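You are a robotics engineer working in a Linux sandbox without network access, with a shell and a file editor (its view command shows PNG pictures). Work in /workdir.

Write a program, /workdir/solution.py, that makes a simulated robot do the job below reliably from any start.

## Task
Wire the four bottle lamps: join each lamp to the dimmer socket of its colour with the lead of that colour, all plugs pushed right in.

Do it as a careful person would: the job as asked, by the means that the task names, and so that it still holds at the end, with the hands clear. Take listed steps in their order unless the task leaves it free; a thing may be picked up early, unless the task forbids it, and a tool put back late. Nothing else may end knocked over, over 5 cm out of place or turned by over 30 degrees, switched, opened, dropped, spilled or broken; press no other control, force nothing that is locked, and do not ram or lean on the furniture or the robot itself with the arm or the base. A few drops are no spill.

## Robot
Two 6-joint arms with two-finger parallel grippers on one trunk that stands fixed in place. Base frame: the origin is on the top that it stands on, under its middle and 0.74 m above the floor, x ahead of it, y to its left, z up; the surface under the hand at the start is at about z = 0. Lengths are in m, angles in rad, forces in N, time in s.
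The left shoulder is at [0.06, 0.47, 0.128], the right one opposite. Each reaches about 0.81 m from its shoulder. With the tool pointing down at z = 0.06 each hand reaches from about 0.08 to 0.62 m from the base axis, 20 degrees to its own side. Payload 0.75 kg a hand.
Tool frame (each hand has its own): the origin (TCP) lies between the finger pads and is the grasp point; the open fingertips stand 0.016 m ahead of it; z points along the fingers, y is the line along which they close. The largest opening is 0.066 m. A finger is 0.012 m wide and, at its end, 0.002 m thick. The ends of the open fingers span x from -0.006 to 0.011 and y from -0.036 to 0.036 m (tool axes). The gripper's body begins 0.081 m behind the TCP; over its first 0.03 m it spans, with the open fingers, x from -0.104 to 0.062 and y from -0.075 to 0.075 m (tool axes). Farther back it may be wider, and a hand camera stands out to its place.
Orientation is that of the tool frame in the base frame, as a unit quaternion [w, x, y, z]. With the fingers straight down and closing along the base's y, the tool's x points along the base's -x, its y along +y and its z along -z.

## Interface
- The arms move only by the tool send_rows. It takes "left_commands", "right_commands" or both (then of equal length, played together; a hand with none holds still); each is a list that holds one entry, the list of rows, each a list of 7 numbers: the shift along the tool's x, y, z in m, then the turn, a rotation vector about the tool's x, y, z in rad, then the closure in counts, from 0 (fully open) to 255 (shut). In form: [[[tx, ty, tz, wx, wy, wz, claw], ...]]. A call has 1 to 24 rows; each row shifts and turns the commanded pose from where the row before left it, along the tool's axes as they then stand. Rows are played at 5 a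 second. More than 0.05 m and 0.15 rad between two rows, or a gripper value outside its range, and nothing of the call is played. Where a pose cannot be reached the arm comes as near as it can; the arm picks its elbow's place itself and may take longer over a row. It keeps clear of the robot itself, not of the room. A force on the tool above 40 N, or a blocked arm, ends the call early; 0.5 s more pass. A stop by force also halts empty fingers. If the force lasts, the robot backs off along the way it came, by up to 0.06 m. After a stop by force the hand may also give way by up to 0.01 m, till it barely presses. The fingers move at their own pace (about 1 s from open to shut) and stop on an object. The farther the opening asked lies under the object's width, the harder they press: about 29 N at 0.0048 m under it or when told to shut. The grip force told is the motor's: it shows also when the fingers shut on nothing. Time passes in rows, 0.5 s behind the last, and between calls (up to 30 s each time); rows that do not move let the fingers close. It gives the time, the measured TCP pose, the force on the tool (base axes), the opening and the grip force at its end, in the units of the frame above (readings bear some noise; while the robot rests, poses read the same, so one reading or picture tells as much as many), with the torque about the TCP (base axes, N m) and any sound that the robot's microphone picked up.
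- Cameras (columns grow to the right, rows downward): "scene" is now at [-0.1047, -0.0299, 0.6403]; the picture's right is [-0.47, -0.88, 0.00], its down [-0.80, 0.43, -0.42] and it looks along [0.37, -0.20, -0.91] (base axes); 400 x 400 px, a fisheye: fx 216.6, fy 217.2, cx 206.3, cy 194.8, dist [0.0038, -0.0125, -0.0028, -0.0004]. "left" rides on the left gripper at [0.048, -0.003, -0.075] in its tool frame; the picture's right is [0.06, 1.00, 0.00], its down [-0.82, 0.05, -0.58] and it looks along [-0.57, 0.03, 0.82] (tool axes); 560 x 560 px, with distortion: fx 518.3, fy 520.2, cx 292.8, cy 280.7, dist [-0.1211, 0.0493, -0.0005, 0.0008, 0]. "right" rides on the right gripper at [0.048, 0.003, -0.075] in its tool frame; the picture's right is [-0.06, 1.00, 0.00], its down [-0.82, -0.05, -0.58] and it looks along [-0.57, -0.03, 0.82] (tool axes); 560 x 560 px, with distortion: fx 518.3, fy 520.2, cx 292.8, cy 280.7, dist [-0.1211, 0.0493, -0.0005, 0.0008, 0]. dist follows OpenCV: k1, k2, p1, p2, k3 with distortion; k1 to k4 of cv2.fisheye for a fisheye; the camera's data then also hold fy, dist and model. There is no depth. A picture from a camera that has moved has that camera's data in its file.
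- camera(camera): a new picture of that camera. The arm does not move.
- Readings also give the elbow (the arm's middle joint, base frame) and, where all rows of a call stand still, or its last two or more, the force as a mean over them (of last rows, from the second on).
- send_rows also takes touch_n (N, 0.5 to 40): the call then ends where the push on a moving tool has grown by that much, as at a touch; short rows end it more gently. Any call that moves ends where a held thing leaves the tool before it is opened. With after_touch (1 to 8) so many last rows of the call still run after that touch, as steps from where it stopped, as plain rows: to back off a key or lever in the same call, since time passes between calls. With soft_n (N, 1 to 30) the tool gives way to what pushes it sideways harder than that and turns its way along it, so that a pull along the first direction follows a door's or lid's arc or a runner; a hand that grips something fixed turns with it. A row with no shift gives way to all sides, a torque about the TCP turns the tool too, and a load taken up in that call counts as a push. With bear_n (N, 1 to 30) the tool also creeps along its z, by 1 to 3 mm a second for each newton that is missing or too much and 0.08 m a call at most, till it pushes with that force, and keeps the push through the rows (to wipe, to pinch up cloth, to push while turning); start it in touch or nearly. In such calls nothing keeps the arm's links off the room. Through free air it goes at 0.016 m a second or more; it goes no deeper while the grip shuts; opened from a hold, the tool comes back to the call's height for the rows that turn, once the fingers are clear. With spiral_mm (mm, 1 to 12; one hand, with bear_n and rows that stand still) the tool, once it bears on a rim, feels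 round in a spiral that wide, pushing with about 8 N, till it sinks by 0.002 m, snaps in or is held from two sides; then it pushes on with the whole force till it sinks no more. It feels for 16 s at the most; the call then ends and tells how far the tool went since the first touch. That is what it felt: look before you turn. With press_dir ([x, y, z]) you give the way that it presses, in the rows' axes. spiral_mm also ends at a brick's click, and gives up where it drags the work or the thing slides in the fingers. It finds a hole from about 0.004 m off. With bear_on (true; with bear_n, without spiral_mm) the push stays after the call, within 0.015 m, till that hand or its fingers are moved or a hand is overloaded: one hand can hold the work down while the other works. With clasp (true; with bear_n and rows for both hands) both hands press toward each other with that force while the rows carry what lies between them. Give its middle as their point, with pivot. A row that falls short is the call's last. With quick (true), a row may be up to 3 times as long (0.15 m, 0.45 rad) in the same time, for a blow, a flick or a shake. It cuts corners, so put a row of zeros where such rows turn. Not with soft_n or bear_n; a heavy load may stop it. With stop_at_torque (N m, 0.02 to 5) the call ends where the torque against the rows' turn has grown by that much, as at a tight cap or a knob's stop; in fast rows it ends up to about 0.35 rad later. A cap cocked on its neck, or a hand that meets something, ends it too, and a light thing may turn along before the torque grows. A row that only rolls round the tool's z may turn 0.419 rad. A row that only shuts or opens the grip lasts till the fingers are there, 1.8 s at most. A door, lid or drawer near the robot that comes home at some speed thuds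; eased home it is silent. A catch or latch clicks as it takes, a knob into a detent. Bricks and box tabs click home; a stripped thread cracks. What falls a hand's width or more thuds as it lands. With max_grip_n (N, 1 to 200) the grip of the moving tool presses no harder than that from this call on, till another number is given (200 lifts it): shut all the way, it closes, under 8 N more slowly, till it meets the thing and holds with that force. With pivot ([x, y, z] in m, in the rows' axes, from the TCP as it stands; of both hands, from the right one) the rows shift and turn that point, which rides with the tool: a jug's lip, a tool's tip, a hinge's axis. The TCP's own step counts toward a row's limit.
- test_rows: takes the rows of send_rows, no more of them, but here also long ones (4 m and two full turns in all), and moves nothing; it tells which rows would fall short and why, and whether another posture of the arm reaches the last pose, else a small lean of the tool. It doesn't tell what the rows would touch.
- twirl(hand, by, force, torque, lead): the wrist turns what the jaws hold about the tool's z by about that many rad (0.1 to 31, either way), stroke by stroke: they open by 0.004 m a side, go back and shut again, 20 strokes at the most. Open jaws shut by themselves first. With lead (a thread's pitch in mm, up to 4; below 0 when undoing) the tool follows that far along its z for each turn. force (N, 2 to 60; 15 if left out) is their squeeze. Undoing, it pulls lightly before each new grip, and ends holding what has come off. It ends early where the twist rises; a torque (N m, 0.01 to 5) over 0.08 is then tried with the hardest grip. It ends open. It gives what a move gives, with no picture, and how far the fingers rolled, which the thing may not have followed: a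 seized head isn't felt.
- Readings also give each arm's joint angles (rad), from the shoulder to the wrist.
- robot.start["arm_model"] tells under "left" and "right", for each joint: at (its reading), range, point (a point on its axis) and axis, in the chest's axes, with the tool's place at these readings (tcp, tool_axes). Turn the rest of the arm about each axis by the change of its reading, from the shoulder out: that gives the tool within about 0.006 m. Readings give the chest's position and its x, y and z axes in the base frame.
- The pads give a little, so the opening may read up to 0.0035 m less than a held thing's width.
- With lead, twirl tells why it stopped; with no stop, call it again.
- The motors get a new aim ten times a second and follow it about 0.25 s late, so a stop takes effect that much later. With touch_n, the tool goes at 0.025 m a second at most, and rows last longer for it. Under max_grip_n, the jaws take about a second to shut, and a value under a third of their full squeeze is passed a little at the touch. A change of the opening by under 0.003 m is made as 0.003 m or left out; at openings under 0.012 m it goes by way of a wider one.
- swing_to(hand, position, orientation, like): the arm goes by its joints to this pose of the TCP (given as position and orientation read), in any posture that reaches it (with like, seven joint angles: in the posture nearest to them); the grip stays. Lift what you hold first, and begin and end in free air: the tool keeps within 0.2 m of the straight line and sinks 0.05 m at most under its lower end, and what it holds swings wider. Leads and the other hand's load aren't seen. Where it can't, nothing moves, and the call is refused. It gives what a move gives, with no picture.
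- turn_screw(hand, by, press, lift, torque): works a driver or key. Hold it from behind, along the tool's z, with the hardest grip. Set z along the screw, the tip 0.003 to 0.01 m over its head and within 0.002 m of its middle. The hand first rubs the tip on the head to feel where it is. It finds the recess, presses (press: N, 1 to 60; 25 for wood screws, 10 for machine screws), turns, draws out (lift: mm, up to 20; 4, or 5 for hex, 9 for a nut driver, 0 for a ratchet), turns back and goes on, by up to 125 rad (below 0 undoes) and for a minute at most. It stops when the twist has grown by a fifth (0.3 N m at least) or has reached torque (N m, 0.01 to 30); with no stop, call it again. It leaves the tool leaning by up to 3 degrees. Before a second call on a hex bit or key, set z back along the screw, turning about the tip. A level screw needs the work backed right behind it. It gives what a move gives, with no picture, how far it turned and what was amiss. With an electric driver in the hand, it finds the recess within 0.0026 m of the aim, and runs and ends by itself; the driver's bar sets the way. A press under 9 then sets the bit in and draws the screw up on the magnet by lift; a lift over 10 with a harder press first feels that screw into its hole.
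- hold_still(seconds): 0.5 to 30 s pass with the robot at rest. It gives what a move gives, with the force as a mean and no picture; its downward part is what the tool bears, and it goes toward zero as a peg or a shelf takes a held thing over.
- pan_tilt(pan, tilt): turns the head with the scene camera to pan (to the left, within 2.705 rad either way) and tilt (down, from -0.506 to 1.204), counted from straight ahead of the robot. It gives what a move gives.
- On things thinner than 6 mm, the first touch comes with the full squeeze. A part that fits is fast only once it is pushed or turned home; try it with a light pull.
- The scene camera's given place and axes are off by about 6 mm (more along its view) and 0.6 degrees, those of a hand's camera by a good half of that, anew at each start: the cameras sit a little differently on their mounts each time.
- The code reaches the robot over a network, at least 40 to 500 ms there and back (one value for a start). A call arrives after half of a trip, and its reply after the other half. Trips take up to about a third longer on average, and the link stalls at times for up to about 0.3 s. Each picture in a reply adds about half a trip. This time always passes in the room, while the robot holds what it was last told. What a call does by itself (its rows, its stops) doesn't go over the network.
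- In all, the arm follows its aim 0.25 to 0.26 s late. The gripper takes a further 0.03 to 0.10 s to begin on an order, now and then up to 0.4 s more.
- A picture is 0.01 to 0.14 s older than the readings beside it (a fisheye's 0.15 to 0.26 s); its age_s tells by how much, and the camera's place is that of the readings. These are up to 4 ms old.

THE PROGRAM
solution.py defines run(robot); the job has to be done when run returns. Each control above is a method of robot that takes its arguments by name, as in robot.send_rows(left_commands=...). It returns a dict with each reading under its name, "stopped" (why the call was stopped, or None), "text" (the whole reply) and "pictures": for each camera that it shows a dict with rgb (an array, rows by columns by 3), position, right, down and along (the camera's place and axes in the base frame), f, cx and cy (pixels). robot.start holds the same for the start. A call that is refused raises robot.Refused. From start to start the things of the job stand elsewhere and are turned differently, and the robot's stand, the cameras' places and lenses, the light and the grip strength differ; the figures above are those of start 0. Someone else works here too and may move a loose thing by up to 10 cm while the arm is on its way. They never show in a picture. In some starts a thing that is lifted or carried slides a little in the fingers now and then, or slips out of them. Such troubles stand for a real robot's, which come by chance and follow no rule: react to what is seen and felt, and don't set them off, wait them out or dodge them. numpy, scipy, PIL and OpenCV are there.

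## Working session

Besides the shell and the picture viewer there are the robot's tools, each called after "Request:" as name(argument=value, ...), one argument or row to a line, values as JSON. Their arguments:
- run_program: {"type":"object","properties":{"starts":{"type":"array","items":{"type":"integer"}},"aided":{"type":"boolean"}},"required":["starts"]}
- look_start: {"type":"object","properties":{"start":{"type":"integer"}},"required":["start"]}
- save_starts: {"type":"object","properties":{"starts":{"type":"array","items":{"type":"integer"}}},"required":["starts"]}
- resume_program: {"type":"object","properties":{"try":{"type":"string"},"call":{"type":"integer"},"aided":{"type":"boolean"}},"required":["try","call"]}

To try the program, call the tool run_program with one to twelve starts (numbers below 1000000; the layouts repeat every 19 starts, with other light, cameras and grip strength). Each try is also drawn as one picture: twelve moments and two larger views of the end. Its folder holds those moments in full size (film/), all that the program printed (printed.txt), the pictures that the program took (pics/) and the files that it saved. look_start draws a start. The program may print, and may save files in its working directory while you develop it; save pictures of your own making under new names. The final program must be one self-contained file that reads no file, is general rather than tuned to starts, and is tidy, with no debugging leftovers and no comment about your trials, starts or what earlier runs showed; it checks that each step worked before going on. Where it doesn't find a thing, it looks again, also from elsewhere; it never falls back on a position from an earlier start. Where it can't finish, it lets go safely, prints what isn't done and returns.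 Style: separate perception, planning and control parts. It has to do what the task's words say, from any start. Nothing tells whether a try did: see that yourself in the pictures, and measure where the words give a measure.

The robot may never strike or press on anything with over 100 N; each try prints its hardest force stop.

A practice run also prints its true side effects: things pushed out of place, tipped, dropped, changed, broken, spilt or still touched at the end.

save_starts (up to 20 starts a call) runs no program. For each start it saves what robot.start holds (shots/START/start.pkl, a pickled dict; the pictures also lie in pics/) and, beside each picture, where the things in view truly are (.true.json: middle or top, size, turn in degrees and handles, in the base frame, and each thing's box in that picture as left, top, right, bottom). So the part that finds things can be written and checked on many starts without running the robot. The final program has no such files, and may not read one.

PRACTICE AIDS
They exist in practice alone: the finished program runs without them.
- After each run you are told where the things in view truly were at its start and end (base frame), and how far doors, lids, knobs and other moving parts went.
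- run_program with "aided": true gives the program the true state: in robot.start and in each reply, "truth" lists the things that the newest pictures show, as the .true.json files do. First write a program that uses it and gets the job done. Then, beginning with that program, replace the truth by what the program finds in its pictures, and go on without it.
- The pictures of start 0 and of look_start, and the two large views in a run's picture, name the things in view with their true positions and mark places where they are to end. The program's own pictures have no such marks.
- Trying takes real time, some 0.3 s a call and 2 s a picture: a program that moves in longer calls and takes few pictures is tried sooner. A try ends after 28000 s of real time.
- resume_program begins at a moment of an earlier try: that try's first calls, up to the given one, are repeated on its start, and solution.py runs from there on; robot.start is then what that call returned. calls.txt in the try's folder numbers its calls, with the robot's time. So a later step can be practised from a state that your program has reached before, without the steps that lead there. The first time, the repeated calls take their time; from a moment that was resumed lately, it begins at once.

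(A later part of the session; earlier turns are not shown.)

View /workdir/view/rights.png

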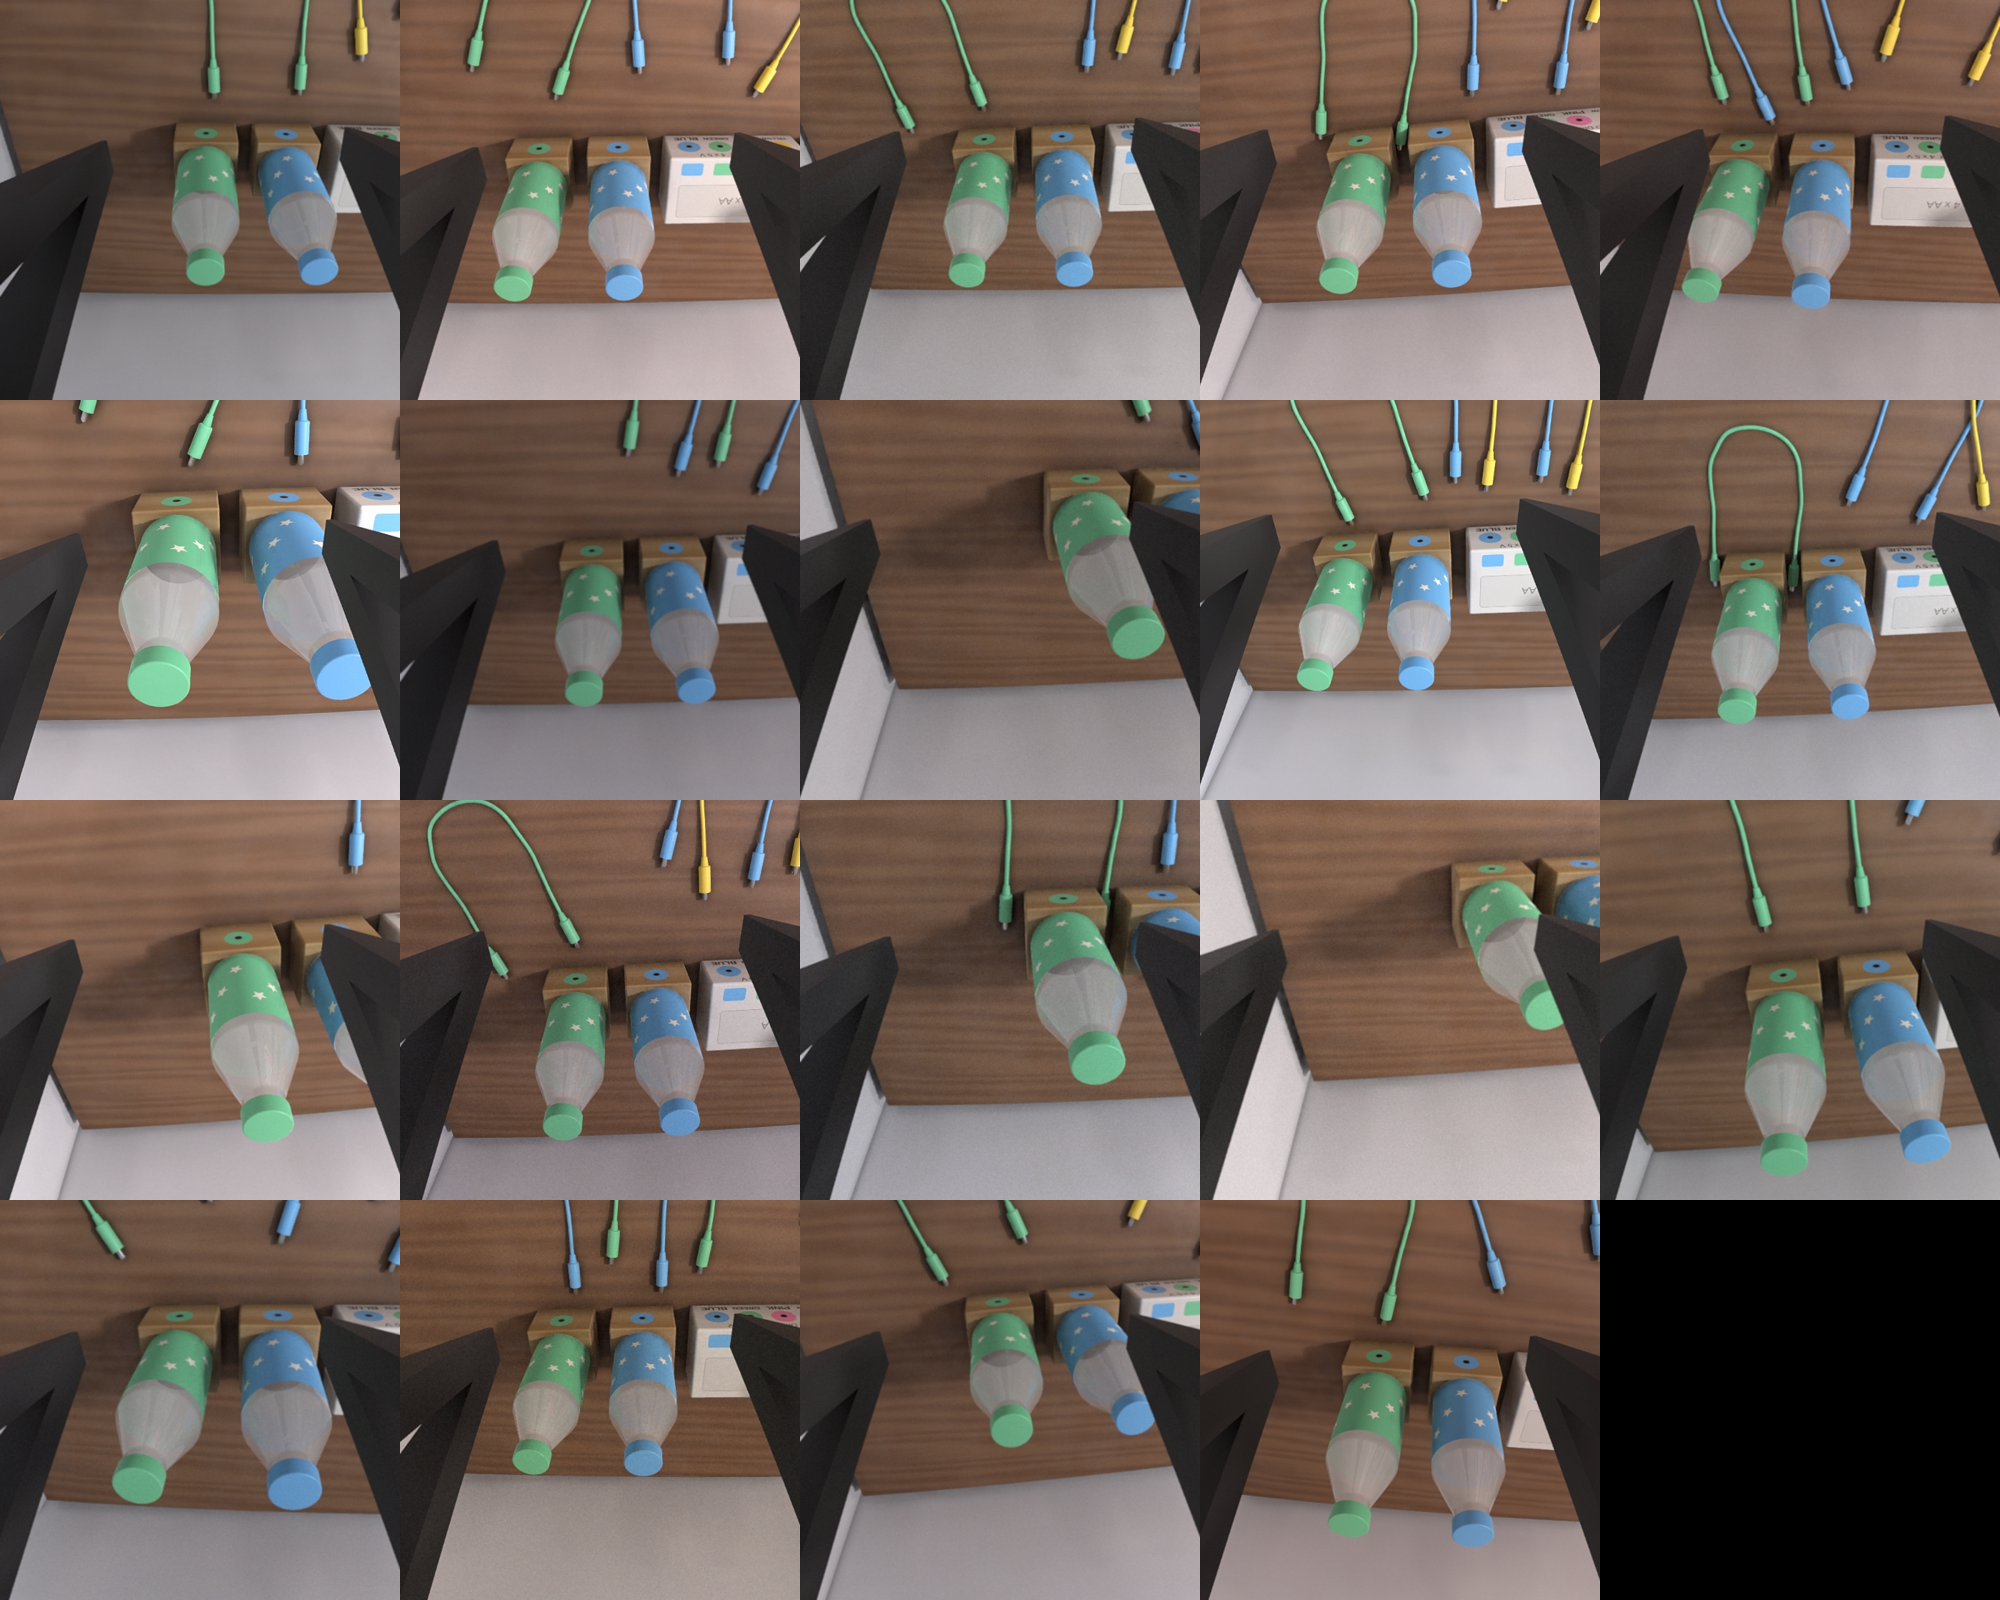

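View /workdir/view/s0.png

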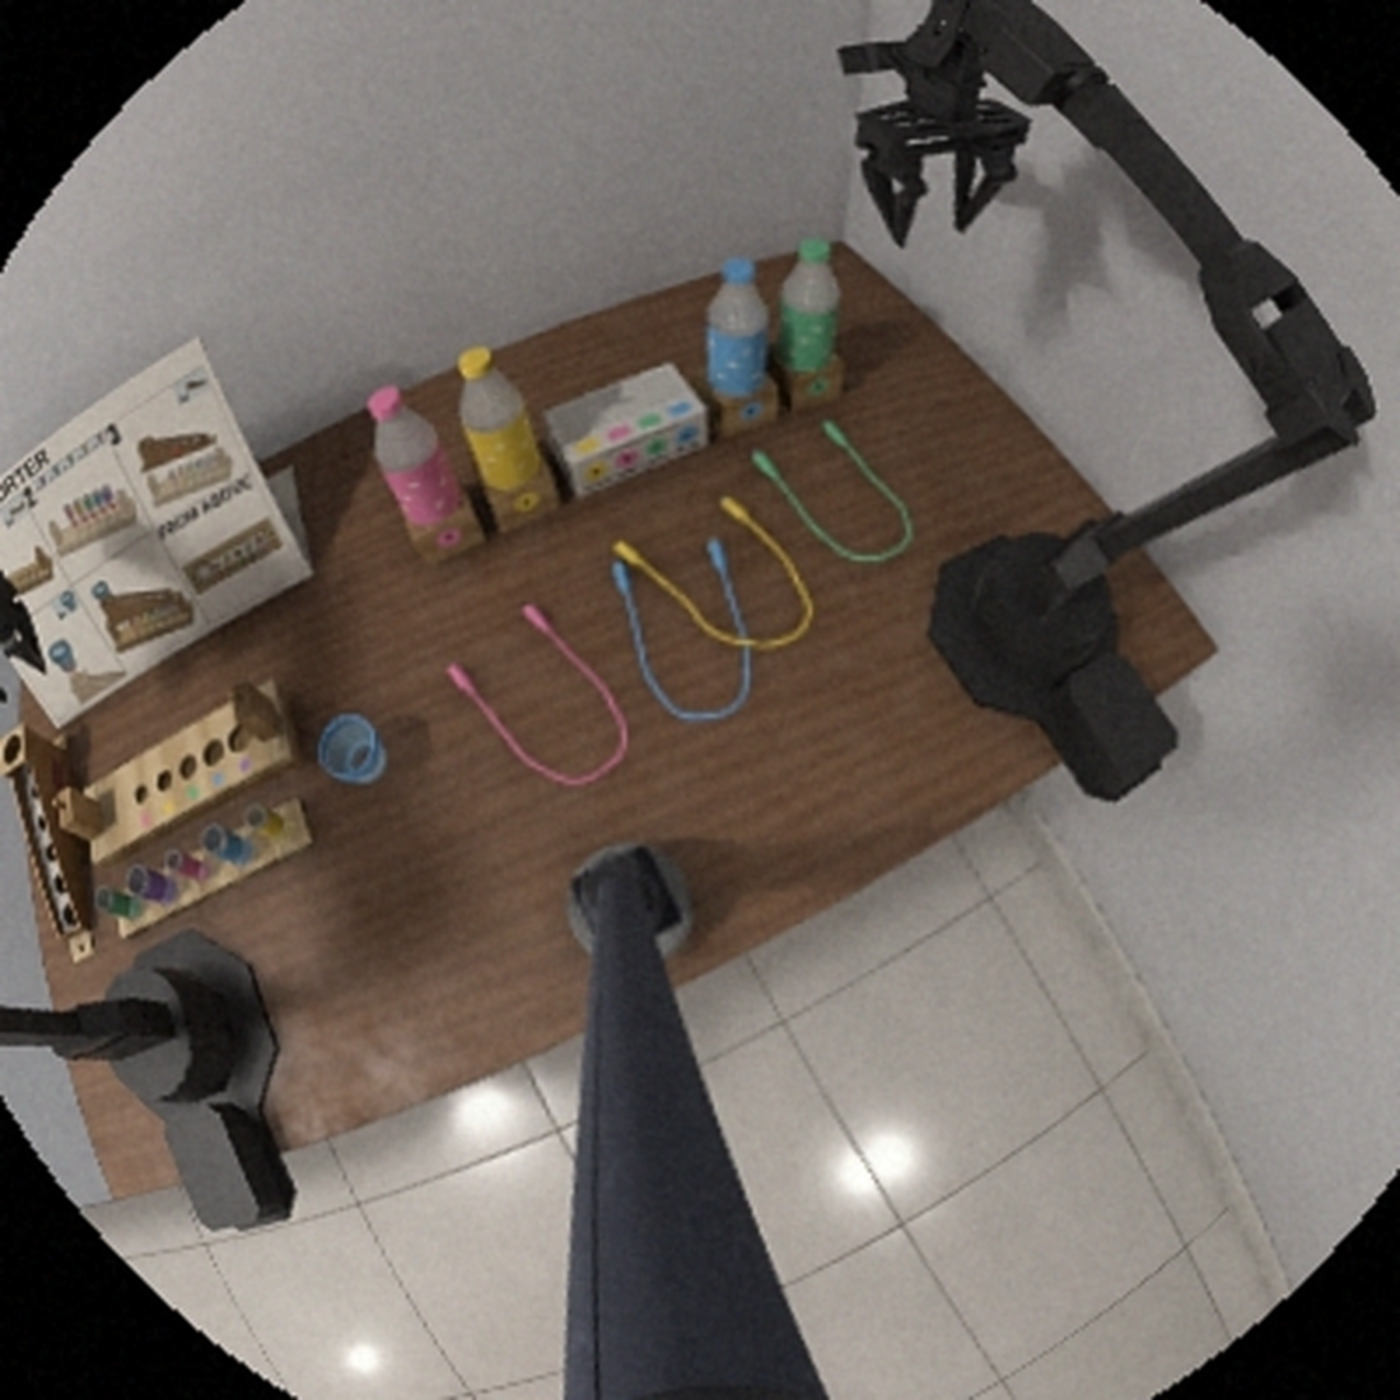

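```bash
cd /workdir; python3 -c "
import json,pickle
for i in range(19):
    s=pickle.load(open(f'shots/{i}/start.pkl','rb'))
    print('==',i,s['left_position'],s['right_position'],s['right_orientation'],s['head pan, tilt'],s['chest position'], s['chest axes'][0], s['pictures']['scene']['position'], s['pictures']['right']['f'],s['pictures']['right']['cx'],s['pictures']['right']['cy'])
    seen=set()
    for c in ['scene','right','left']:
        t=json.load(open(f'shots/{i}/pics/000_{c}.true.json'))
        for th in t['things']:
            if 'coin' in th['name'] or 'sorter' in th['name'] or 'tube' in th['name']: continue
            k=(th['name'],tuple(th.get('centre',[])))
            if k in seen: continue
            seen.add(k)
            print('  ',{a:b for a,b in th.items() if a not in ('box','top_z','foot_top_z','tilt')})
" | head -220
```

```text
== 0 [0.3953, 0.4702, 0.2043] [0.2951, -0.4297, 0.3364] [-0.004, 0.0, 1.0, -0.002] [-0.496, 1.14] [0.0001, 0.0, 0.128] [1.0, 0.0004, 0.0] [-0.1047 -0.0299  0.6403] 518.3 292.8 280.7
   {'name': 'pink lead', 'centre': [0.188, -0.016, 0.003], 'corners': [[0.13, 0.0, 0.002], [0.141, -0.059, 0.002], [0.28, -0.04, 0.006], [0.255, 0.052, 0.006]]}
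   {'name': 'yellow lead', 'centre': [0.223, -0.23, 0.004], 'corners': [[0.167, -0.215, 0.006], [0.179, -0.277, 0.002], [0.302, -0.276, 0.006], [0.304, -0.155, 0.006]]}
   {'name': 'yellow plug', 'centre': [0.322, -0.27, 0.006], 'size': [0.012, 0.012, 0.046], 'yaw': -75.0}
   {'name': 'blue lead', 'centre': [0.189, -0.156, 0.003], 'corners': [[0.127, -0.171, 0.002], [0.258, -0.223, 0.006], [0.281, -0.127, 0.006], [0.142, -0.117, 0.002]]}
   {'name': 'blue plug', 'centre': [0.278, -0.227, 0.006], 'size': [0.012, 0.012, 0.046], 'yaw': -103.0}
   {'name': 'green lead', 'centre': [0.262, -0.385, 0.003], 'corners': [[0.212, -0.354, 0.002], [0.209, -0.42, 0.002], [0.347, -0.428, 0.006], [0.341, -0.332, 0.006]]}
   {'name': 'green plug', 'centre': [0.362, -0.331, 0.006], 'size': [0.012, 0.012, 0.046], 'yaw': -87.0}
   {'name': 'green plug', 'centre': [0.367, -0.426, 0.006], 'size': [0.012, 0.012, 0.046], 'yaw': -87.0}
== 1 [0.3954, 0.4709, 0.2045] [0.2816, -0.3095, 0.3425] [-0.004, -0.001, 1.0, -0.003] [-0.363, 1.201] [0.0001, 0.0001, 0.128] [1.0, 0.0, 0.0] [-0.1057 -0.0206  0.6367] 518.3 292.8 280.7
   {'name': 'pink lead', 'centre': [0.168, -0.032, 0.003], 'corners': [[0.112, -0.006, 0.002], [0.115, -0.065, 0.002], [0.251, -0.08, 0.006], [0.249, 0.024, 0.006]]}
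   {'name': 'pink plug', 'centre': [0.272, -0.08, 0.006], 'size': [0.012, 0.012, 0.046], 'yaw': -89.0}
   {'name': 'yellow lead', 'centre': [0.275, -0.045, 0.003], 'corners': [[0.213, -0.053, 0.002], [0.331, -0.122, 0.006], [0.37, -0.034, 0.006], [0.253, 0.007, 0.002]]}
   {'name': 'yellow plug', 'centre': [0.389, -0.043, 0.006], 'size': [0.012, 0.012, 0.046], 'yaw': -113.0}
   {'name': 'yellow plug', 'centre': [0.35, -0.13, 0.006], 'size': [0.012, 0.012, 0.046], 'yaw': -114.0}
   {'name': 'blue lead', 'centre': [0.215, -0.235, 0.003], 'corners': [[0.16, -0.209, 0.002], [0.161, -0.269, 0.002], [0.301, -0.275, 0.006], [0.292, -0.179, 0.006]]}
   {'name': 'blue plug', 'centre': [0.313, -0.177, 0.006], 'size': [0.012, 0.012, 0.046], 'yaw': -84.0}
   {'name': 'blue plug', 'centre': [0.322, -0.273, 0.006], 'size': [0.012, 0.012, 0.046], 'yaw': -84.0}
   {'name': 'green lead', 'centre': [0.237, -0.365, 0.003], 'corners': [[0.175, -0.375, 0.002], [0.297, -0.439, 0.006], [0.332, -0.35, 0.006], [0.205, -0.316, 0.002]]}
   {'name': 'green plug', 'centre': [0.351, -0.357, 0.006], 'size': [0.012, 0.012, 0.046], 'yaw': -111.0}
   {'name': 'green plug', 'centre': [0.316, -0.446, 0.006], 'size': [0.012, 0.012, 0.046], 'yaw': -111.0}
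== 2 [0.3955, 0.4699, 0.2046] [0.2735, -0.3745, 0.34] [-0.003, -0.001, 1.0, -0.001] [-0.396, 0.983] [0.0001, 0.0001, 0.1279] [1.0, 0.0004, 0.0] [-0.0917 -0.0285  0.6511] 518.3 292.8 280.7
   {'name': 'pink lead', 'centre': [0.239, 0.023, 0.003], 'corners': [[0.176, 0.014, 0.002], [0.303, -0.048, 0.006], [0.333, 0.043, 0.006], [0.2, 0.069, 0.002]]}
   {'name': 'yellow lead', 'centre': [0.228, -0.211, 0.004], 'corners': [[0.169, -0.233, 0.006], [0.3, -0.274, 0.006], [0.318, -0.179, 0.006], [0.195, -0.164, 0.002]]}
   {'name': 'yellow plug', 'centre': [0.338, -0.183, 0.006], 'size': [0.012, 0.012, 0.046], 'yaw': -101.0}
   {'name': 'yellow plug', 'centre': [0.321, -0.277, 0.006], 'size': [0.012, 0.012, 0.046], 'yaw': -101.0}
   {'name': 'blue lead', 'centre': [0.233, -0.261, 0.003], 'corners': [[0.174, -0.286, 0.002], [0.312, -0.314, 0.006], [0.318, -0.218, 0.006], [0.179, -0.23, 0.002]]}
   {'name': 'blue plug', 'centre': [0.339, -0.219, 0.006], 'size': [0.012, 0.012, 0.046], 'yaw': -94.0}
   {'name': 'blue plug', 'centre': [0.333, -0.315, 0.006], 'size': [0.012, 0.012, 0.046], 'yaw': -94.0}
   {'name': 'green lead', 'centre': [0.286, -0.512, 0.003], 'corners': [[0.231, -0.492, 0.002], [0.242, -0.557, 0.002], [0.378, -0.538, 0.006], [0.354, -0.445, 0.006]]}
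   {'name': 'green plug', 'centre': [0.374, -0.44, 0.006], 'size': [0.012, 0.012, 0.046], 'yaw': -75.0}
   {'name': 'green plug', 'centre': [0.398, -0.533, 0.006], 'size': [0.012, 0.012, 0.046], 'yaw': -75.0}
== 3 [0.3957, 0.4697, 0.2041] [0.2868, -0.3054, 0.3385] [-0.003, -0.001, 1.0, -0.003] [-0.654, 1.201] [0.0, 0.0, 0.128] [1.0, 0.0, 0.0] [-0.114  -0.0353  0.6367] 518.3 292.8 280.7
   {'name': 'pink lead', 'centre': [0.185, -0.024, 0.003], 'corners': [[0.124, -0.041, 0.002], [0.257, -0.085, 0.006], [0.275, 0.009, 0.006], [0.135, 0.014, 0.002]]}
   {'name': 'yellow lead', 'centre': [0.198, -0.143, 0.004], 'corners': [[0.137, -0.159, 0.004], [0.263, -0.213, 0.007], [0.291, -0.122, 0.006], [0.17, -0.094, 0.002]]}
   {'name': 'yellow plug', 'centre': [0.311, -0.128, 0.006], 'size': [0.012, 0.012, 0.046], 'yaw': -107.0}
   {'name': 'yellow plug', 'centre': [0.283, -0.219, 0.006], 'size': [0.012, 0.012, 0.046], 'yaw': -108.0}
   {'name': 'blue lead', 'centre': [0.27, -0.198, 0.003], 'corners': [[0.211, -0.222, 0.002], [0.349, -0.252, 0.006], [0.356, -0.156, 0.006], [0.217, -0.167, 0.002]]}
   {'name': 'blue plug', 'centre': [0.376, -0.158, 0.006], 'size': [0.012, 0.012, 0.046], 'yaw': -94.0}
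   {'name': 'blue plug', 'centre': [0.369, -0.254, 0.006], 'size': [0.012, 0.012, 0.046], 'yaw': -94.0}
   {'name': 'green lead', 'centre': [0.316, -0.359, 0.003], 'corners': [[0.254, -0.376, 0.002], [0.383, -0.427, 0.006], [0.408, -0.334, 0.006], [0.278, -0.314, 0.002]]}
   {'name': 'green plug', 'centre': [0.428, -0.34, 0.006], 'size': [0.012, 0.012, 0.046], 'yaw': -105.0}
   {'name': 'green plug', 'centre': [0.403, -0.432, 0.006], 'size': [0.012, 0.012, 0.046], 'yaw': -105.0}
== 4 [0.3953, 0.47, 0.2044] [0.2681, -0.3207, 0.3171] [-0.003, -0.002, 1.0, -0.001] [-0.387, 1.056] [0.0, -0.0001, 0.1281] [1.0, 0.0004, 0.0] [-0.0961 -0.0261  0.6459] 518.3 292.8 280.7
   {'name': 'pink lead', 'centre': [0.209, -0.062, 0.003], 'corners': [[0.147, -0.071, 0.002], [0.178, -0.118, 0.002], [0.304, -0.055, 0.006], [0.249, 0.024, 0.006]]}
   {'name': 'yellow lead', 'centre': [0.227, -0.205, 0.003], 'corners': [[0.167, -0.223, 0.002], [0.295, -0.272, 0.006], [0.319, -0.179, 0.006], [0.197, -0.156, 0.002]]}
   {'name': 'yellow plug', 'centre': [0.339, -0.185, 0.006], 'size': [0.012, 0.012, 0.046], 'yaw': -105.0}
   {'name': 'yellow plug', 'centre': [0.315, -0.278, 0.006], 'size': [0.012, 0.012, 0.046], 'yaw': -105.0}
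   {'name': 'blue lead', 'centre': [0.268, -0.4, 0.003], 'corners': [[0.206, -0.391, 0.002], [0.228, -0.446, 0.002], [0.366, -0.416, 0.006], [0.325, -0.329, 0.006]]}
   {'name': 'blue plug', 'centre': [0.345, -0.323, 0.006], 'size': [0.012, 0.012, 0.046], 'yaw': -73.0}
   {'name': 'blue plug', 'centre': [0.386, -0.409, 0.006], 'size': [0.012, 0.012, 0.046], 'yaw': -71.0}
   {'name': 'green lead', 'centre': [0.259, -0.422, 0.004], 'corners': [[0.209, -0.394, 0.006], [0.208, -0.46, 0.003], [0.34, -0.462, 0.006], [0.343, -0.367, 0.006]]}
   {'name': 'green plug', 'centre': [0.363, -0.364, 0.006], 'size': [0.012, 0.012, 0.046], 'yaw': -83.0}
   {'name': 'green plug', 'centre': [0.36, -0.459, 0.006], 'size': [0.012, 0.012, 0.046], 'yaw': -81.0}
== 5 [0.3963, 0.4708, 0.2556] [0.3738, -0.4089, 0.26] [-0.003, -0.001, 1.0, -0.002] [-0.187, 1.201] [0.0001, -0.0001, 0.1279] [1.0, 0.0, 0.0] [-0.1029 -0.0108  0.6368] 518.3 292.8 280.7
   {'name': 'pink lead', 'centre': [0.207, -0.083, 0.004], 'corners': [[0.148, -0.108, 0.006], [0.286, -0.136, 0.006], [0.292, -0.04, 0.006], [0.153, -0.052, 0.002]]}
   {'name': 'yellow lead', 'centre': [0.234, -0.128, 0.003], 'corners': [[0.175, -0.15, 0.002], [0.306, -0.191, 0.006], [0.324, -0.096, 0.006], [0.201, -0.081, 0.002]]}
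   {'name': 'blue lead', 'centre': [0.271, -0.283, 0.003], 'corners': [[0.215, -0.258, 0.002], [0.216, -0.314, 0.002], [0.356, -0.328, 0.006], [0.352, -0.232, 0.006]]}
   {'name': 'blue plug', 'centre': [0.373, -0.231, 0.006], 'size': [0.012, 0.012, 0.046], 'yaw': -88.0}
   {'name': 'blue plug', 'centre': [0.376, -0.327, 0.006], 'size': [0.012, 0.012, 0.046], 'yaw': -88.0}
   {'name': 'green lead', 'centre': [0.263, -0.414, 0.003], 'corners': [[0.2, -0.42, 0.002], [0.317, -0.492, 0.006], [0.358, -0.405, 0.006], [0.229, -0.364, 0.002]]}
   {'name': 'green plug', 'centre': [0.377, -0.414, 0.006], 'size': [0.012, 0.012, 0.046], 'yaw': -115.0}
   {'name': 'green plug', 'centre': [0.336, -0.501, 0.006], 'size': [0.012, 0.012, 0.046], 'yaw': -115.0}
== 6 [0.3952, 0.4704, 0.2049] [0.2756, -0.3999, 0.3334] [-0.003, 0.0, 1.0, -0.002] [-0.192, 1.086] [0.0001, -0.0001, 0.128] [1.0, 0.0004, 0.0] [-0.0945 -0.0127  0.6438] 518.3 292.8 280.7
   {'name': 'pink lead', 'centre': [0.234, -0.107, 0.004], 'corners': [[0.176, -0.084, 0.006], [0.178, -0.139, 0.002], [0.32, -0.143, 0.006], [0.313, -0.058, 0.007]]}
   {'name': 'yellow lead', 'centre': [0.242, -0.086, 0.003], 'corners': [[0.179, -0.086, 0.002], [0.287, -0.171, 0.007], [0.337, -0.091, 0.006], [0.228, -0.032, 0.002]]}
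   {'name': 'yellow plug', 'centre': [0.304, -0.183, 0.007], 'size': [0.012, 0.012, 0.046], 'yaw': -126.0}
   {'name': 'blue lead', 'centre': [0.237, -0.261, 0.003], 'corners': [[0.175, -0.275, 0.002], [0.305, -0.328, 0.006], [0.328, -0.235, 0.006], [0.194, -0.219, 0.002]]}
   {'name': 'blue plug', 'centre': [0.348, -0.24, 0.006], 'size': [0.012, 0.012, 0.046], 'yaw': -104.0}
   {'name': 'blue plug', 'centre': [0.325, -0.333, 0.006], 'size': [0.012, 0.012, 0.046], 'yaw': -104.0}
   {'name': 'green lead', 'centre': [0.207, -0.324, 0.004], 'corners': [[0.148, -0.347, 0.002], [0.281, -0.384, 0.006], [0.296, -0.289, 0.006], [0.165, -0.282, 0.006]]}
   {'name': 'green plug', 'centre': [0.317, -0.292, 0.006], 'size': [0.012, 0.012, 0.046], 'yaw': -99.0}
   {'name': 'green plug', 'centre': [0.301, -0.387, 0.006], 'size': [0.012, 0.012, 0.046], 'yaw': -100.0}
== 7 [0.3966, 0.47, 0.2871] [0.359, -0.4552, 0.293] [-0.004, -0.001, 1.0, -0.002] [-0.709, 0.918] [0.0001, 0.0001, 0.1278] [1.0, 0.0004, 0.0] [-0.1007 -0.0508  0.656 ] 518.3 292.8 280.7
   {'name': 'pink lead', 'centre': [0.232, 0.091, 0.004], 'corners': [[0.169, 0.086, 0.003], [0.29, 0.016, 0.007], [0.327, 0.106, 0.006], [0.191, 0.137, 0.002]]}
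   {'name': 'yellow lead', 'centre': [0.278, -0.008, 0.003], 'corners': [[0.224, -0.039, 0.002], [0.359, -0.059, 0.006], [0.362, 0.037, 0.006], [0.239, 0.033, 0.002]]}
   {'name': 'blue lead', 'centre': [0.275, -0.286, 0.003], 'corners': [[0.214, -0.288, 0.002], [0.242, -0.341, 0.002], [0.37, -0.282, 0.006], [0.319, -0.202, 0.006]]}
   {'name': 'blue plug', 'centre': [0.388, -0.271, 0.006], 'size': [0.012, 0.012, 0.046], 'yaw': -58.0}
   {'name': 'green lead', 'centre': [0.244, -0.345, 0.004], 'corners': [[0.184, -0.343, 0.005], [0.212, -0.399, 0.002], [0.339, -0.346, 0.006], [0.293, -0.264, 0.006]]}
   {'name': 'green plug', 'centre': [0.357, -0.336, 0.006], 'size': [0.012, 0.012, 0.046], 'yaw': -62.0}
   {'name': 'bottle-top hopper', 'centre': [0.235, 0.225, 0.028], 'size': [0.058, 0.058, 0.055], 'yaw': 90.0}
== 8 [0.3949, 0.4709, 0.2043] [0.2596, -0.328, 0.3433] [-0.003, -0.001, 1.0, -0.002] [-0.771, 0.986] [-0.0001, 0.0, 0.128] [1.0, 0.0004, 0.0] [-0.1072 -0.0515  0.6508] 518.3 292.8 280.7
   {'name': 'pink lead', 'centre': [0.287, 0.111, 0.003], 'corners': [[0.224, 0.115, 0.002], [0.335, 0.029, 0.006], [0.383, 0.112, 0.006], [0.258, 0.164, 0.002]]}
   {'name': 'pink plug', 'centre': [0.401, 0.102, 0.006], 'size': [0.012, 0.012, 0.046], 'yaw': -120.0}
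   {'name': 'yellow lead', 'centre': [0.254, -0.207, 0.003], 'corners': [[0.197, -0.234, 0.002], [0.331, -0.262, 0.006], [0.34, -0.167, 0.006], [0.216, -0.164, 0.002]]}
   {'name': 'yellow plug', 'centre': [0.361, -0.169, 0.006], 'size': [0.012, 0.012, 0.046], 'yaw': -95.0}
   {'name': 'yellow plug', 'centre': [0.352, -0.264, 0.006], 'size': [0.012, 0.012, 0.046], 'yaw': -95.0}
   {'name': 'blue lead', 'centre': [0.239, -0.249, 0.004], 'corners': [[0.181, -0.275, 0.003], [0.32, -0.3, 0.006], [0.324, -0.204, 0.006], [0.189, -0.216, 0.006]]}
   {'name': 'blue plug', 'centre': [0.344, -0.205, 0.006], 'size': [0.012, 0.012, 0.046], 'yaw': -92.0}
   {'name': 'blue plug', 'centre': [0.341, -0.301, 0.006], 'size': [0.012, 0.012, 0.046], 'yaw': -92.0}
   {'name': 'green lead', 'centre': [0.273, -0.415, 0.003], 'corners': [[0.218, -0.395, 0.002], [0.229, -0.461, 0.002], [0.365, -0.439, 0.006], [0.339, -0.347, 0.006]]}
   {'name': 'green plug', 'centre': [0.359, -0.341, 0.006], 'size': [0.012, 0.012, 0.046], 'yaw': -74.0}
   {'name': 'green plug', 'centre': [0.385, -0.433, 0.006], 'size': [0.012, 0.012, 0.046], 'yaw': -74.0}
== 9 [0.3956, 0.4711, 0.2043] [0.2702, -0.3746, 0.322] [-0.003, -0.001, 1.0, -0.002] [-0.215, 1.059] [0.0001, 0.0001, 0.128] [1.0, 0.0004, 0.0] [-0.0928 -0.0147  0.6456] 518.3 292.8 280.7
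   {'name': 'pink lead', 'centre': [0.165, 0.008, 0.003], 'corners': [[0.105, -0.011, 0.002], [0.239, -0.052, 0.006], [0.254, 0.042, 0.006], [0.119, 0.047, 0.002]]}
   {'name': 'yellow lead', 'centre': [0.249, -0.157, 0.004], 'corners': [[0.201, -0.132, 0.002], [0.201, -0.2, 0.002], [0.335, -0.179, 0.007], [0.324, -0.096, 0.006]]}
   {'name': 'yellow plug', 'centre': [0.355, -0.173, 0.007], 'size': [0.012, 0.012, 0.046], 'yaw': -72.0}
   {'name': 'blue lead', 'centre': [0.261, -0.241, 0.004], 'corners': [[0.199, -0.249, 0.005], [0.326, -0.31, 0.006], [0.351, -0.229, 0.006], [0.216, -0.197, 0.006]]}
   {'name': 'blue plug', 'centre': [0.37, -0.236, 0.006], 'size': [0.012, 0.012, 0.046], 'yaw': -112.0}
   {'name': 'blue plug', 'centre': [0.346, -0.318, 0.006], 'size': [0.012, 0.012, 0.046], 'yaw': -111.0}
   {'name': 'green lead', 'centre': [0.343, -0.425, 0.003], 'corners': [[0.285, -0.45, 0.002], [0.419, -0.483, 0.006], [0.431, -0.388, 0.006], [0.297, -0.388, 0.002]]}
   {'name': 'green plug', 'centre': [0.452, -0.391, 0.006], 'size': [0.012, 0.012, 0.046], 'yaw': -98.0}
   {'name': 'green plug', 'centre': [0.439, -0.486, 0.006], 'size': [0.012, 0.012, 0.046], 'yaw': -98.0}
== 10 [0.3968, 0.4707, 0.2623] [0.3209, -0.4635, 0.2678] [-0.003, 0.0, 1.0, -0.001] [-0.534, 0.852] [0.0001, -0.0003, 0.1282] [1.0, 0.0, 0.0] [-0.0894 -0.0418  0.6614] 518.3 292.8 280.7
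   {'name': 'pink lead', 'centre': [0.21, 0.057, 0.003], 'corners': [[0.146, 0.064, 0.002], [0.253, -0.028, 0.006], [0.305, 0.053, 0.006], [0.183, 0.111, 0.002]]}
   {'name': 'yellow lead', 'centre': [0.273, -0.136, 0.003], 'corners': [[0.229, -0.1, 0.002], [0.222, -0.173, 0.002], [0.359, -0.178, 0.006], [0.351, -0.082, 0.006]]}
   {'name': 'blue lead', 'centre': [0.249, -0.283, 0.003], 'corners': [[0.196, -0.255, 0.002], [0.194, -0.314, 0.002], [0.334, -0.326, 0.006], [0.329, -0.23, 0.006]]}
   {'name': 'blue plug', 'centre': [0.355, -0.324, 0.006], 'size': [0.012, 0.012, 0.046], 'yaw': -87.0}
   {'name': 'green lead', 'centre': [0.141, -0.283, 0.003], 'corners': [[0.078, -0.295, 0.002], [0.202, -0.355, 0.006], [0.234, -0.265, 0.007], [0.102, -0.237, 0.002]]}
   {'name': 'bottle-top hopper', 'centre': [0.235, 0.175, 0.028], 'size': [0.058, 0.058, 0.055], 'yaw': 90.0}
== 11 [0.3954, 0.4699, 0.2038] [0.2725, -0.3808, 0.3245] [-0.004, -0.001, 1.0, -0.002] [-0.7, 1.143] [-0.0001, 0.0, 0.1281] [1.0, 0.0004, 0.0] [-0.1123 -0.0403  0.64  ] 518.3 292.8 280.7
   {'name': 'pink lead', 'centre': [0.153, -0.09, 0.003], 'corners': [[0.101, -0.06, 0.002], [0.096, -0.119, 0.002], [0.236, -0.137, 0.006], [0.235, -0.041, 0.006]]}
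   {'name': 'yellow lead', 'centre': [0.21, -0.249, 0.003], 'corners': [[0.162, -0.21, 0.002], [0.162, -0.285, 0.002], [0.303, -0.293, 0.006], [0.279, -0.193, 0.006]]}
   {'name': 'yellow plug', 'centre': [0.3, -0.194, 0.006], 'size': [0.012, 0.012, 0.046], 'yaw': -92.0}
   {'name': 'yellow plug', 'centre': [0.324, -0.291, 0.006], 'size': [0.012, 0.012, 0.046], 'yaw': -86.0}
   {'name': 'blue lead', 'centre': [0.199, -0.263, 0.004], 'corners': [[0.135, -0.278, 0.003], [0.268, -0.324, 0.006], [0.292, -0.235, 0.006], [0.152, -0.225, 0.006]]}
   {'name': 'blue plug', 'centre': [0.313, -0.238, 0.006], 'size': [0.012, 0.012, 0.046], 'yaw': -96.0}
   {'name': 'blue plug', 'centre': [0.288, -0.329, 0.006], 'size': [0.012, 0.012, 0.046], 'yaw': -104.0}
   {'name': 'green lead', 'centre': [0.294, -0.521, 0.003], 'corners': [[0.237, -0.506, 0.002], [0.255, -0.571, 0.002], [0.388, -0.536, 0.006], [0.354, -0.446, 0.006]]}
   {'name': 'green plug', 'centre': [0.373, -0.439, 0.006], 'size': [0.012, 0.012, 0.046], 'yaw': -69.0}
   {'name': 'green plug', 'centre': [0.408, -0.528, 0.006], 'size': [0.012, 0.012, 0.046], 'yaw': -69.0}
== 12 [0.3967, 0.4704, 0.2788] [0.3589, -0.4751, 0.2842] [-0.004, 0.001, 1.0, 0.0] [-0.208, 0.721] [-0.0001, 0.0, 0.1281] [1.0, 0.0004, 0.0] [-0.0734 -0.0183  0.6725] 518.3 292.8 280.7
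   {'name': 'pink lead', 'centre': [0.274, 0.065, 0.003], 'corners': [[0.211, 0.074, 0.002], [0.315, -0.021, 0.006], [0.369, 0.058, 0.006], [0.248, 0.12, 0.002]]}
   {'name': 'yellow lead', 'centre': [0.254, -0.124, 0.003], 'corners': [[0.195, -0.144, 0.002], [0.324, -0.188, 0.006], [0.345, -0.095, 0.006], [0.223, -0.076, 0.002]]}
   {'name': 'blue lead', 'centre': [0.28, -0.29, 0.003], 'corners': [[0.224, -0.264, 0.002], [0.224, -0.32, 0.002], [0.364, -0.335, 0.006], [0.361, -0.239, 0.006]]}
   {'name': 'blue plug', 'centre': [0.384, -0.335, 0.006], 'size': [0.012, 0.012, 0.046], 'yaw': -88.0}
   {'name': 'green lead', 'centre': [0.337, -0.431, 0.003], 'corners': [[0.28, -0.459, 0.002], [0.415, -0.486, 0.006], [0.424, -0.391, 0.006], [0.292, -0.393, 0.002]]}
   {'name': 'green plug', 'centre': [0.444, -0.393, 0.006], 'size': [0.012, 0.012, 0.046], 'yaw': -95.0}
   {'name': 'green plug', 'centre': [0.435, -0.488, 0.006], 'size': [0.012, 0.012, 0.046], 'yaw': -95.0}
   {'name': 'bottle-top hopper', 'centre': [0.235, 0.175, 0.028], 'size': [0.058, 0.058, 0.055], 'yaw': 90.0}
== 13 [0.3953, 0.4712, 0.2048] [0.3634, -0.4659, 0.3135] [-0.003, -0.002, 1.0, -0.001] [-0.365, 0.859] [-0.0, 0.0001, 0.128] [1.0, 0.0004, 0.0] [-0.0839 -0.0291  0.6607] 518.3 292.8 280.7
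   {'name': 'pink lead', 'centre': [0.245, 0.032, 0.003], 'corners': [[0.184, 0.032, 0.002], [0.21, -0.021, 0.002], [0.34, 0.032, 0.006], [0.292, 0.115, 0.006]]}
   {'name': 'yellow lead', 'centre': [0.244, -0.109, 0.004], 'corners': [[0.193, -0.085, 0.004], [0.204, -0.156, 0.002], [0.337, -0.141, 0.006], [0.311, -0.037, 0.007]]}
   {'name': 'blue lead', 'centre': [0.245, -0.106, 0.005], 'corners': [[0.182, -0.113, 0.007], [0.308, -0.177, 0.006], [0.338, -0.091, 0.006], [0.205, -0.059, 0.002]]}
   {'name': 'green lead', 'centre': [0.216, -0.282, 0.003], 'corners': [[0.157, -0.305, 0.002], [0.289, -0.343, 0.006], [0.305, -0.248, 0.006], [0.174, -0.241, 0.002]]}
   {'name': 'bottle-top hopper', 'centre': [0.235, 0.225, 0.028], 'size': [0.058, 0.058, 0.055], 'yaw': 90.0}
== 14 [0.397, 0.47, 0.2649] [0.2948, -0.409, 0.2692] [-0.003, -0.001, 1.0, -0.002] [-0.941, 1.042] [-0.0, -0.0001, 0.1279] [1.0, 0.0, 0.0] [-0.1188 -0.0564  0.6468] 518.3 292.8 280.7
   {'name': 'pink lead', 'centre': [0.167, -0.109, 0.005], 'corners': [[0.11, -0.137, 0.008], [0.246, -0.152, 0.006], [0.25, -0.067, 0.007], [0.116, -0.077, 0.002]]}
   {'name': 'yellow lead', 'centre': [0.276, -0.072, 0.003], 'corners': [[0.227, -0.043, 0.002], [0.231, -0.116, 0.002], [0.367, -0.099, 0.006], [0.345, -0.006, 0.006]]}
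   {'name': 'blue lead', 'centre': [0.202, -0.213, 0.004], 'corners': [[0.142, -0.217, 0.002], [0.259, -0.295, 0.006], [0.292, -0.203, 0.006], [0.17, -0.16, 0.004]]}
   {'name': 'blue plug', 'centre': [0.311, -0.213, 0.006], 'size': [0.012, 0.012, 0.046], 'yaw': -118.0}
   {'name': 'blue plug', 'centre': [0.278, -0.304, 0.006], 'size': [0.012, 0.012, 0.046], 'yaw': -114.0}
   {'name': 'green lead', 'centre': [0.256, -0.411, 0.003], 'corners': [[0.204, -0.382, 0.002], [0.204, -0.449, 0.002], [0.342, -0.451, 0.006], [0.333, -0.355, 0.006]]}
   {'name': 'green plug', 'centre': [0.354, -0.353, 0.006], 'size': [0.012, 0.012, 0.046], 'yaw': -84.0}
   {'name': 'green plug', 'centre': [0.363, -0.449, 0.006], 'size': [0.012, 0.012, 0.046], 'yaw': -84.0}
== 15 [0.3965, 0.4697, 0.2742] [0.3407, -0.3778, 0.2796] [-0.004, -0.003, 1.0, -0.001] [-0.073, 0.709] [-0.0001, 0.0002, 0.128] [1.0, 0.0004, 0.0] [-0.0712 -0.0066  0.6737] 518.3 292.8 280.7
   {'name': 'pink lead', 'centre': [0.269, -0.005, 0.003], 'corners': [[0.214, 0.021, 0.002], [0.214, -0.038, 0.002], [0.354, -0.047, 0.006], [0.347, 0.049, 0.006]]}
   {'name': 'yellow lead', 'centre': [0.204, -0.255, 0.004], 'corners': [[0.157, -0.227, 0.002], [0.158, -0.3, 0.004], [0.288, -0.279, 0.007], [0.28, -0.192, 0.006]]}
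   {'name': 'yellow plug', 'centre': [0.307, -0.271, 0.006], 'size': [0.012, 0.012, 0.046], 'yaw': -68.0}
   {'name': 'blue lead', 'centre': [0.255, -0.259, 0.003], 'corners': [[0.193, -0.273, 0.002], [0.321, -0.332, 0.006], [0.346, -0.231, 0.006], [0.212, -0.216, 0.002]]}
   {'name': 'blue plug', 'centre': [0.366, -0.237, 0.006], 'size': [0.012, 0.012, 0.046], 'yaw': -107.0}
   {'name': 'blue plug', 'centre': [0.341, -0.338, 0.006], 'size': [0.012, 0.012, 0.046], 'yaw': -106.0}
   {'name': 'green lead', 'centre': [0.239, -0.506, 0.003], 'corners': [[0.179, -0.503, 0.002], [0.206, -0.56, 0.002], [0.334, -0.509, 0.006], [0.288, -0.424, 0.006]]}
   {'name': 'green plug', 'centre': [0.307, -0.414, 0.006], 'size': [0.012, 0.012, 0.046], 'yaw': -62.0}
   {'name': 'green plug', 'centre': [0.352, -0.499, 0.006], 'size': [0.012, 0.012, 0.046], 'yaw': -62.0}
== 16 [0.3953, 0.4699, 0.2042] [0.2842, -0.3498, 0.3302] [-0.003, -0.001, 1.0, 0.0] [-0.281, 0.857] [-0.0002, 0.0, 0.128] [1.0, 0.0004, 0.0] [-0.0816 -0.0227  0.6608] 518.3 292.8 280.7
   {'name': 'pink lead', 'centre': [0.287, -0.025, 0.003], 'corners': [[0.226, -0.015, 0.002], [0.241, -0.069, 0.002], [0.38, -0.047, 0.006], [0.352, 0.045, 0.006]]}
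   {'name': 'yellow lead', 'centre': [0.199, -0.185, 0.003], 'corners': [[0.138, -0.2, 0.002], [0.263, -0.256, 0.006], [0.292, -0.164, 0.006], [0.171, -0.135, 0.002]]}
   {'name': 'yellow plug', 'centre': [0.311, -0.17, 0.006], 'size': [0.012, 0.012, 0.046], 'yaw': -108.0}
   {'name': 'yellow plug', 'centre': [0.282, -0.262, 0.006], 'size': [0.012, 0.012, 0.046], 'yaw': -108.0}
   {'name': 'blue lead', 'centre': [0.275, -0.369, 0.003], 'corners': [[0.22, -0.341, 0.002], [0.218, -0.397, 0.002], [0.357, -0.419, 0.006], [0.359, -0.323, 0.006]]}
   {'name': 'blue plug', 'centre': [0.379, -0.323, 0.006], 'size': [0.012, 0.012, 0.046], 'yaw': -91.0}
   {'name': 'blue plug', 'centre': [0.378, -0.419, 0.006], 'size': [0.012, 0.012, 0.046], 'yaw': -91.0}
   {'name': 'green lead', 'centre': [0.249, -0.317, 0.004], 'corners': [[0.191, -0.343, 0.005], [0.325, -0.371, 0.006], [0.338, -0.276, 0.006], [0.203, -0.281, 0.002]]}
   {'name': 'green plug', 'centre': [0.359, -0.279, 0.006], 'size': [0.012, 0.012, 0.046], 'yaw': -98.0}
   {'name': 'green plug', 'centre': [0.346, -0.374, 0.006], 'size': [0.012, 0.012, 0.046], 'yaw': -98.0}
== 17 [0.3957, 0.47, 0.2041] [0.3375, -0.4395, 0.3416] [-0.004, 0.0, 1.0, -0.002] [-0.265, 1.045] [0.0, 0.0, 0.1279] [1.0, 0.0004, 0.0] [-0.0927 -0.0184  0.6466] 518.3 292.8 280.7
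   {'name': 'pink lead', 'centre': [0.232, -0.04, 0.003], 'corners': [[0.173, -0.024, 0.002], [0.184, -0.082, 0.002], [0.324, -0.064, 0.006], [0.298, 0.029, 0.006]]}
   {'name': 'yellow lead', 'centre': [0.263, -0.192, 0.003], 'corners': [[0.203, -0.198, 0.002], [0.318, -0.272, 0.006], [0.357, -0.183, 0.006], [0.243, -0.137, 0.002]]}
   {'name': 'yellow plug', 'centre': [0.376, -0.192, 0.006], 'size': [0.012, 0.012, 0.046], 'yaw': -115.0}
   {'name': 'yellow plug', 'centre': [0.337, -0.28, 0.006], 'size': [0.012, 0.012, 0.046], 'yaw': -113.0}
   {'name': 'blue lead', 'centre': [0.194, -0.277, 0.004], 'corners': [[0.14, -0.249, 0.003], [0.139, -0.309, 0.002], [0.279, -0.322, 0.006], [0.273, -0.219, 0.007]]}
   {'name': 'blue plug', 'centre': [0.3, -0.321, 0.006], 'size': [0.012, 0.012, 0.046], 'yaw': -88.0}
   {'name': 'green lead', 'centre': [0.27, -0.492, 0.003], 'corners': [[0.211, -0.483, 0.002], [0.232, -0.542, 0.002], [0.364, -0.504, 0.006], [0.328, -0.416, 0.006]]}
   {'name': 'green plug', 'centre': [0.347, -0.408, 0.006], 'size': [0.012, 0.012, 0.046], 'yaw': -68.0}
   {'name': 'green plug', 'centre': [0.384, -0.497, 0.006], 'size': [0.012, 0.012, 0.046], 'yaw': -68.0}
== 18 [0.3968, 0.4695, 0.2899] [0.2705, -0.3922, 0.2945] [-0.004, -0.001, 1.0, 0.0] [-0.213, 1.197] [-0.0, 0.0, 0.128] [1.0, 0.0004, 0.0] [-0.103  -0.0124  0.6369] 518.3 292.8 280.7
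   {'name': 'pink lead', 'centre': [0.297, 0.12, 0.003], 'corners': [[0.234, 0.125, 0.002], [0.342, 0.037, 0.006], [0.394, 0.12, 0.006], [0.269, 0.173, 0.002]]}
   {'name': 'yellow lead', 'centre': [0.269, -0.099, 0.003], 'corners': [[0.217, -0.074, 0.002], [0.232, -0.148, 0.002], [0.362, -0.119, 0.006], [0.332, -0.027, 0.006]]}
   {'name': 'blue lead', 'centre': [0.221, -0.325, 0.003], 'corners': [[0.161, -0.318, 0.002], [0.181, -0.375, 0.002], [0.316, -0.334, 0.006], [0.276, -0.247, 0.006]]}
   {'name': 'blue plug', 'centre': [0.295, -0.238, 0.006], 'size': [0.012, 0.012, 0.046], 'yaw': -65.0}
   {'name': 'blue plug', 'centre': [0.335, -0.326, 0.006], 'size': [0.012, 0.012, 0.046], 'yaw': -65.0}
   {'name': 'green lead', 'centre': [0.266, -0.457, 0.003], 'corners': [[0.206, -0.478, 0.002], [0.337, -0.519, 0.006], [0.356, -0.425, 0.006], [0.225, -0.414, 0.002]]}
   {'name': 'green plug', 'centre': [0.376, -0.429, 0.006], 'size': [0.012, 0.012, 0.046], 'yaw': -101.0}
   {'name': 'green plug', 'centre': [0.358, -0.523, 0.006], 'size': [0.012, 0.012, 0.046], 'yaw': -101.0}
```

```bash
cd /workdir; cat > solution.py <<'EOF'
import numpy as np, pickle
from scipy.spatial.transform import Rotation as Rot

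def quatR(q): return Rot.from_quat([q[1],q[2],q[3],q[0]]).as_matrix()
DOWN=np.diag([-1.,1,-1])
def toolR(yaw,tilt):
    return Rot.from_euler('z',yaw,degrees=True).as_matrix()@Rot.from_euler('y',-tilt,degrees=True).as_matrix()@DOWN
LOG=[]
def run(robot):
    st=robot.start
    print([a for a in dir(robot) if not a.startswith('_')])
    print(st.get('truth'))
    cp=np.array(st['right_position']); cR=quatR(st['right_orientation'])
    def go(p,R,claw=0,step=0.03,**kw):
        nonlocal cp,cR
        p=np.array(p,float)
        rv=Rot.from_matrix(cR.T@R).as_rotvec()
        n=int(max(1,np.ceil(np.linalg.norm(p-cp)/step),np.ceil(np.linalg.norm(rv)/0.12)))
        rows=[];Rk=cR
        for k in range(n):
            rows.append([*map(float,Rk.T@((p-cp)/n)),*map(float,rv/n),claw]); Rk=Rk@Rot.from_rotvec(rv/n).as_matrix()
        r=robot.send_rows(right_commands=[rows],**kw)
        cp,cR=p,R
        show(r,'go')
        return r
    def show(r,tag):
        LOG.append(r)
        e=np.array(r['right_position'])-cp
        er=np.degrees(Rot.from_matrix(quatR(r['right_orientation'])@cR.T).as_rotvec())
        print(tag,r['time_s'],'cmd',cp.round(4),'err',(e*1000).round(1),er.round(1),'F',r['right_force'],'w',r['right_gripper_width'],r['stopped'],list(r['pictures']))
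    r=go([0.25,-0.3,0.2],toolR(0,0))
    print(r['text']); print(r.keys())
    r=robot.hold_still(seconds=1); show(r,'hold')
    go(cp,cR); go(cp,cR)
    show(robot.camera(camera='right'),'cam'); print(LOG[-1]['text']); print(LOG[-1].get('truth'))
    go([0.28,-0.2,0.12],toolR(0,25))
    show(robot.camera(camera='right'),'cam')
    go([0.33,-0.2,0.06],toolR(0,40),claw=160)
    show(robot.camera(camera='right'),'cam')
    show(robot.camera(camera='scene'),'cam')
    for d in ([0,0.002,0],[0,0.002,0],[0,0.002,0],[0,-0.002,0],[0,-0.002,0],[0,-0.002,0],[0,0,0.002],[0,0,0.002],[0,0,0.002],[0,0,-0.002],[0,0,-0.002],[0,0,-0.002]):
        go(cp+d,cR,claw=160)
    go([0.33,-0.04,0.06],toolR(0,40),claw=200)
    show(robot.camera(camera='right'),'cam')
    go([0.33,-0.36,0.06],toolR(0,40),claw=255)
    show(robot.camera(camera='right'),'cam')
    print(robot.test_rows(right_commands=[[[0,0.4,0,0,0,0,0]]]))
    pickle.dump(LOG,open('log.pkl','wb'))
EOF
```

```text
(no output)
```

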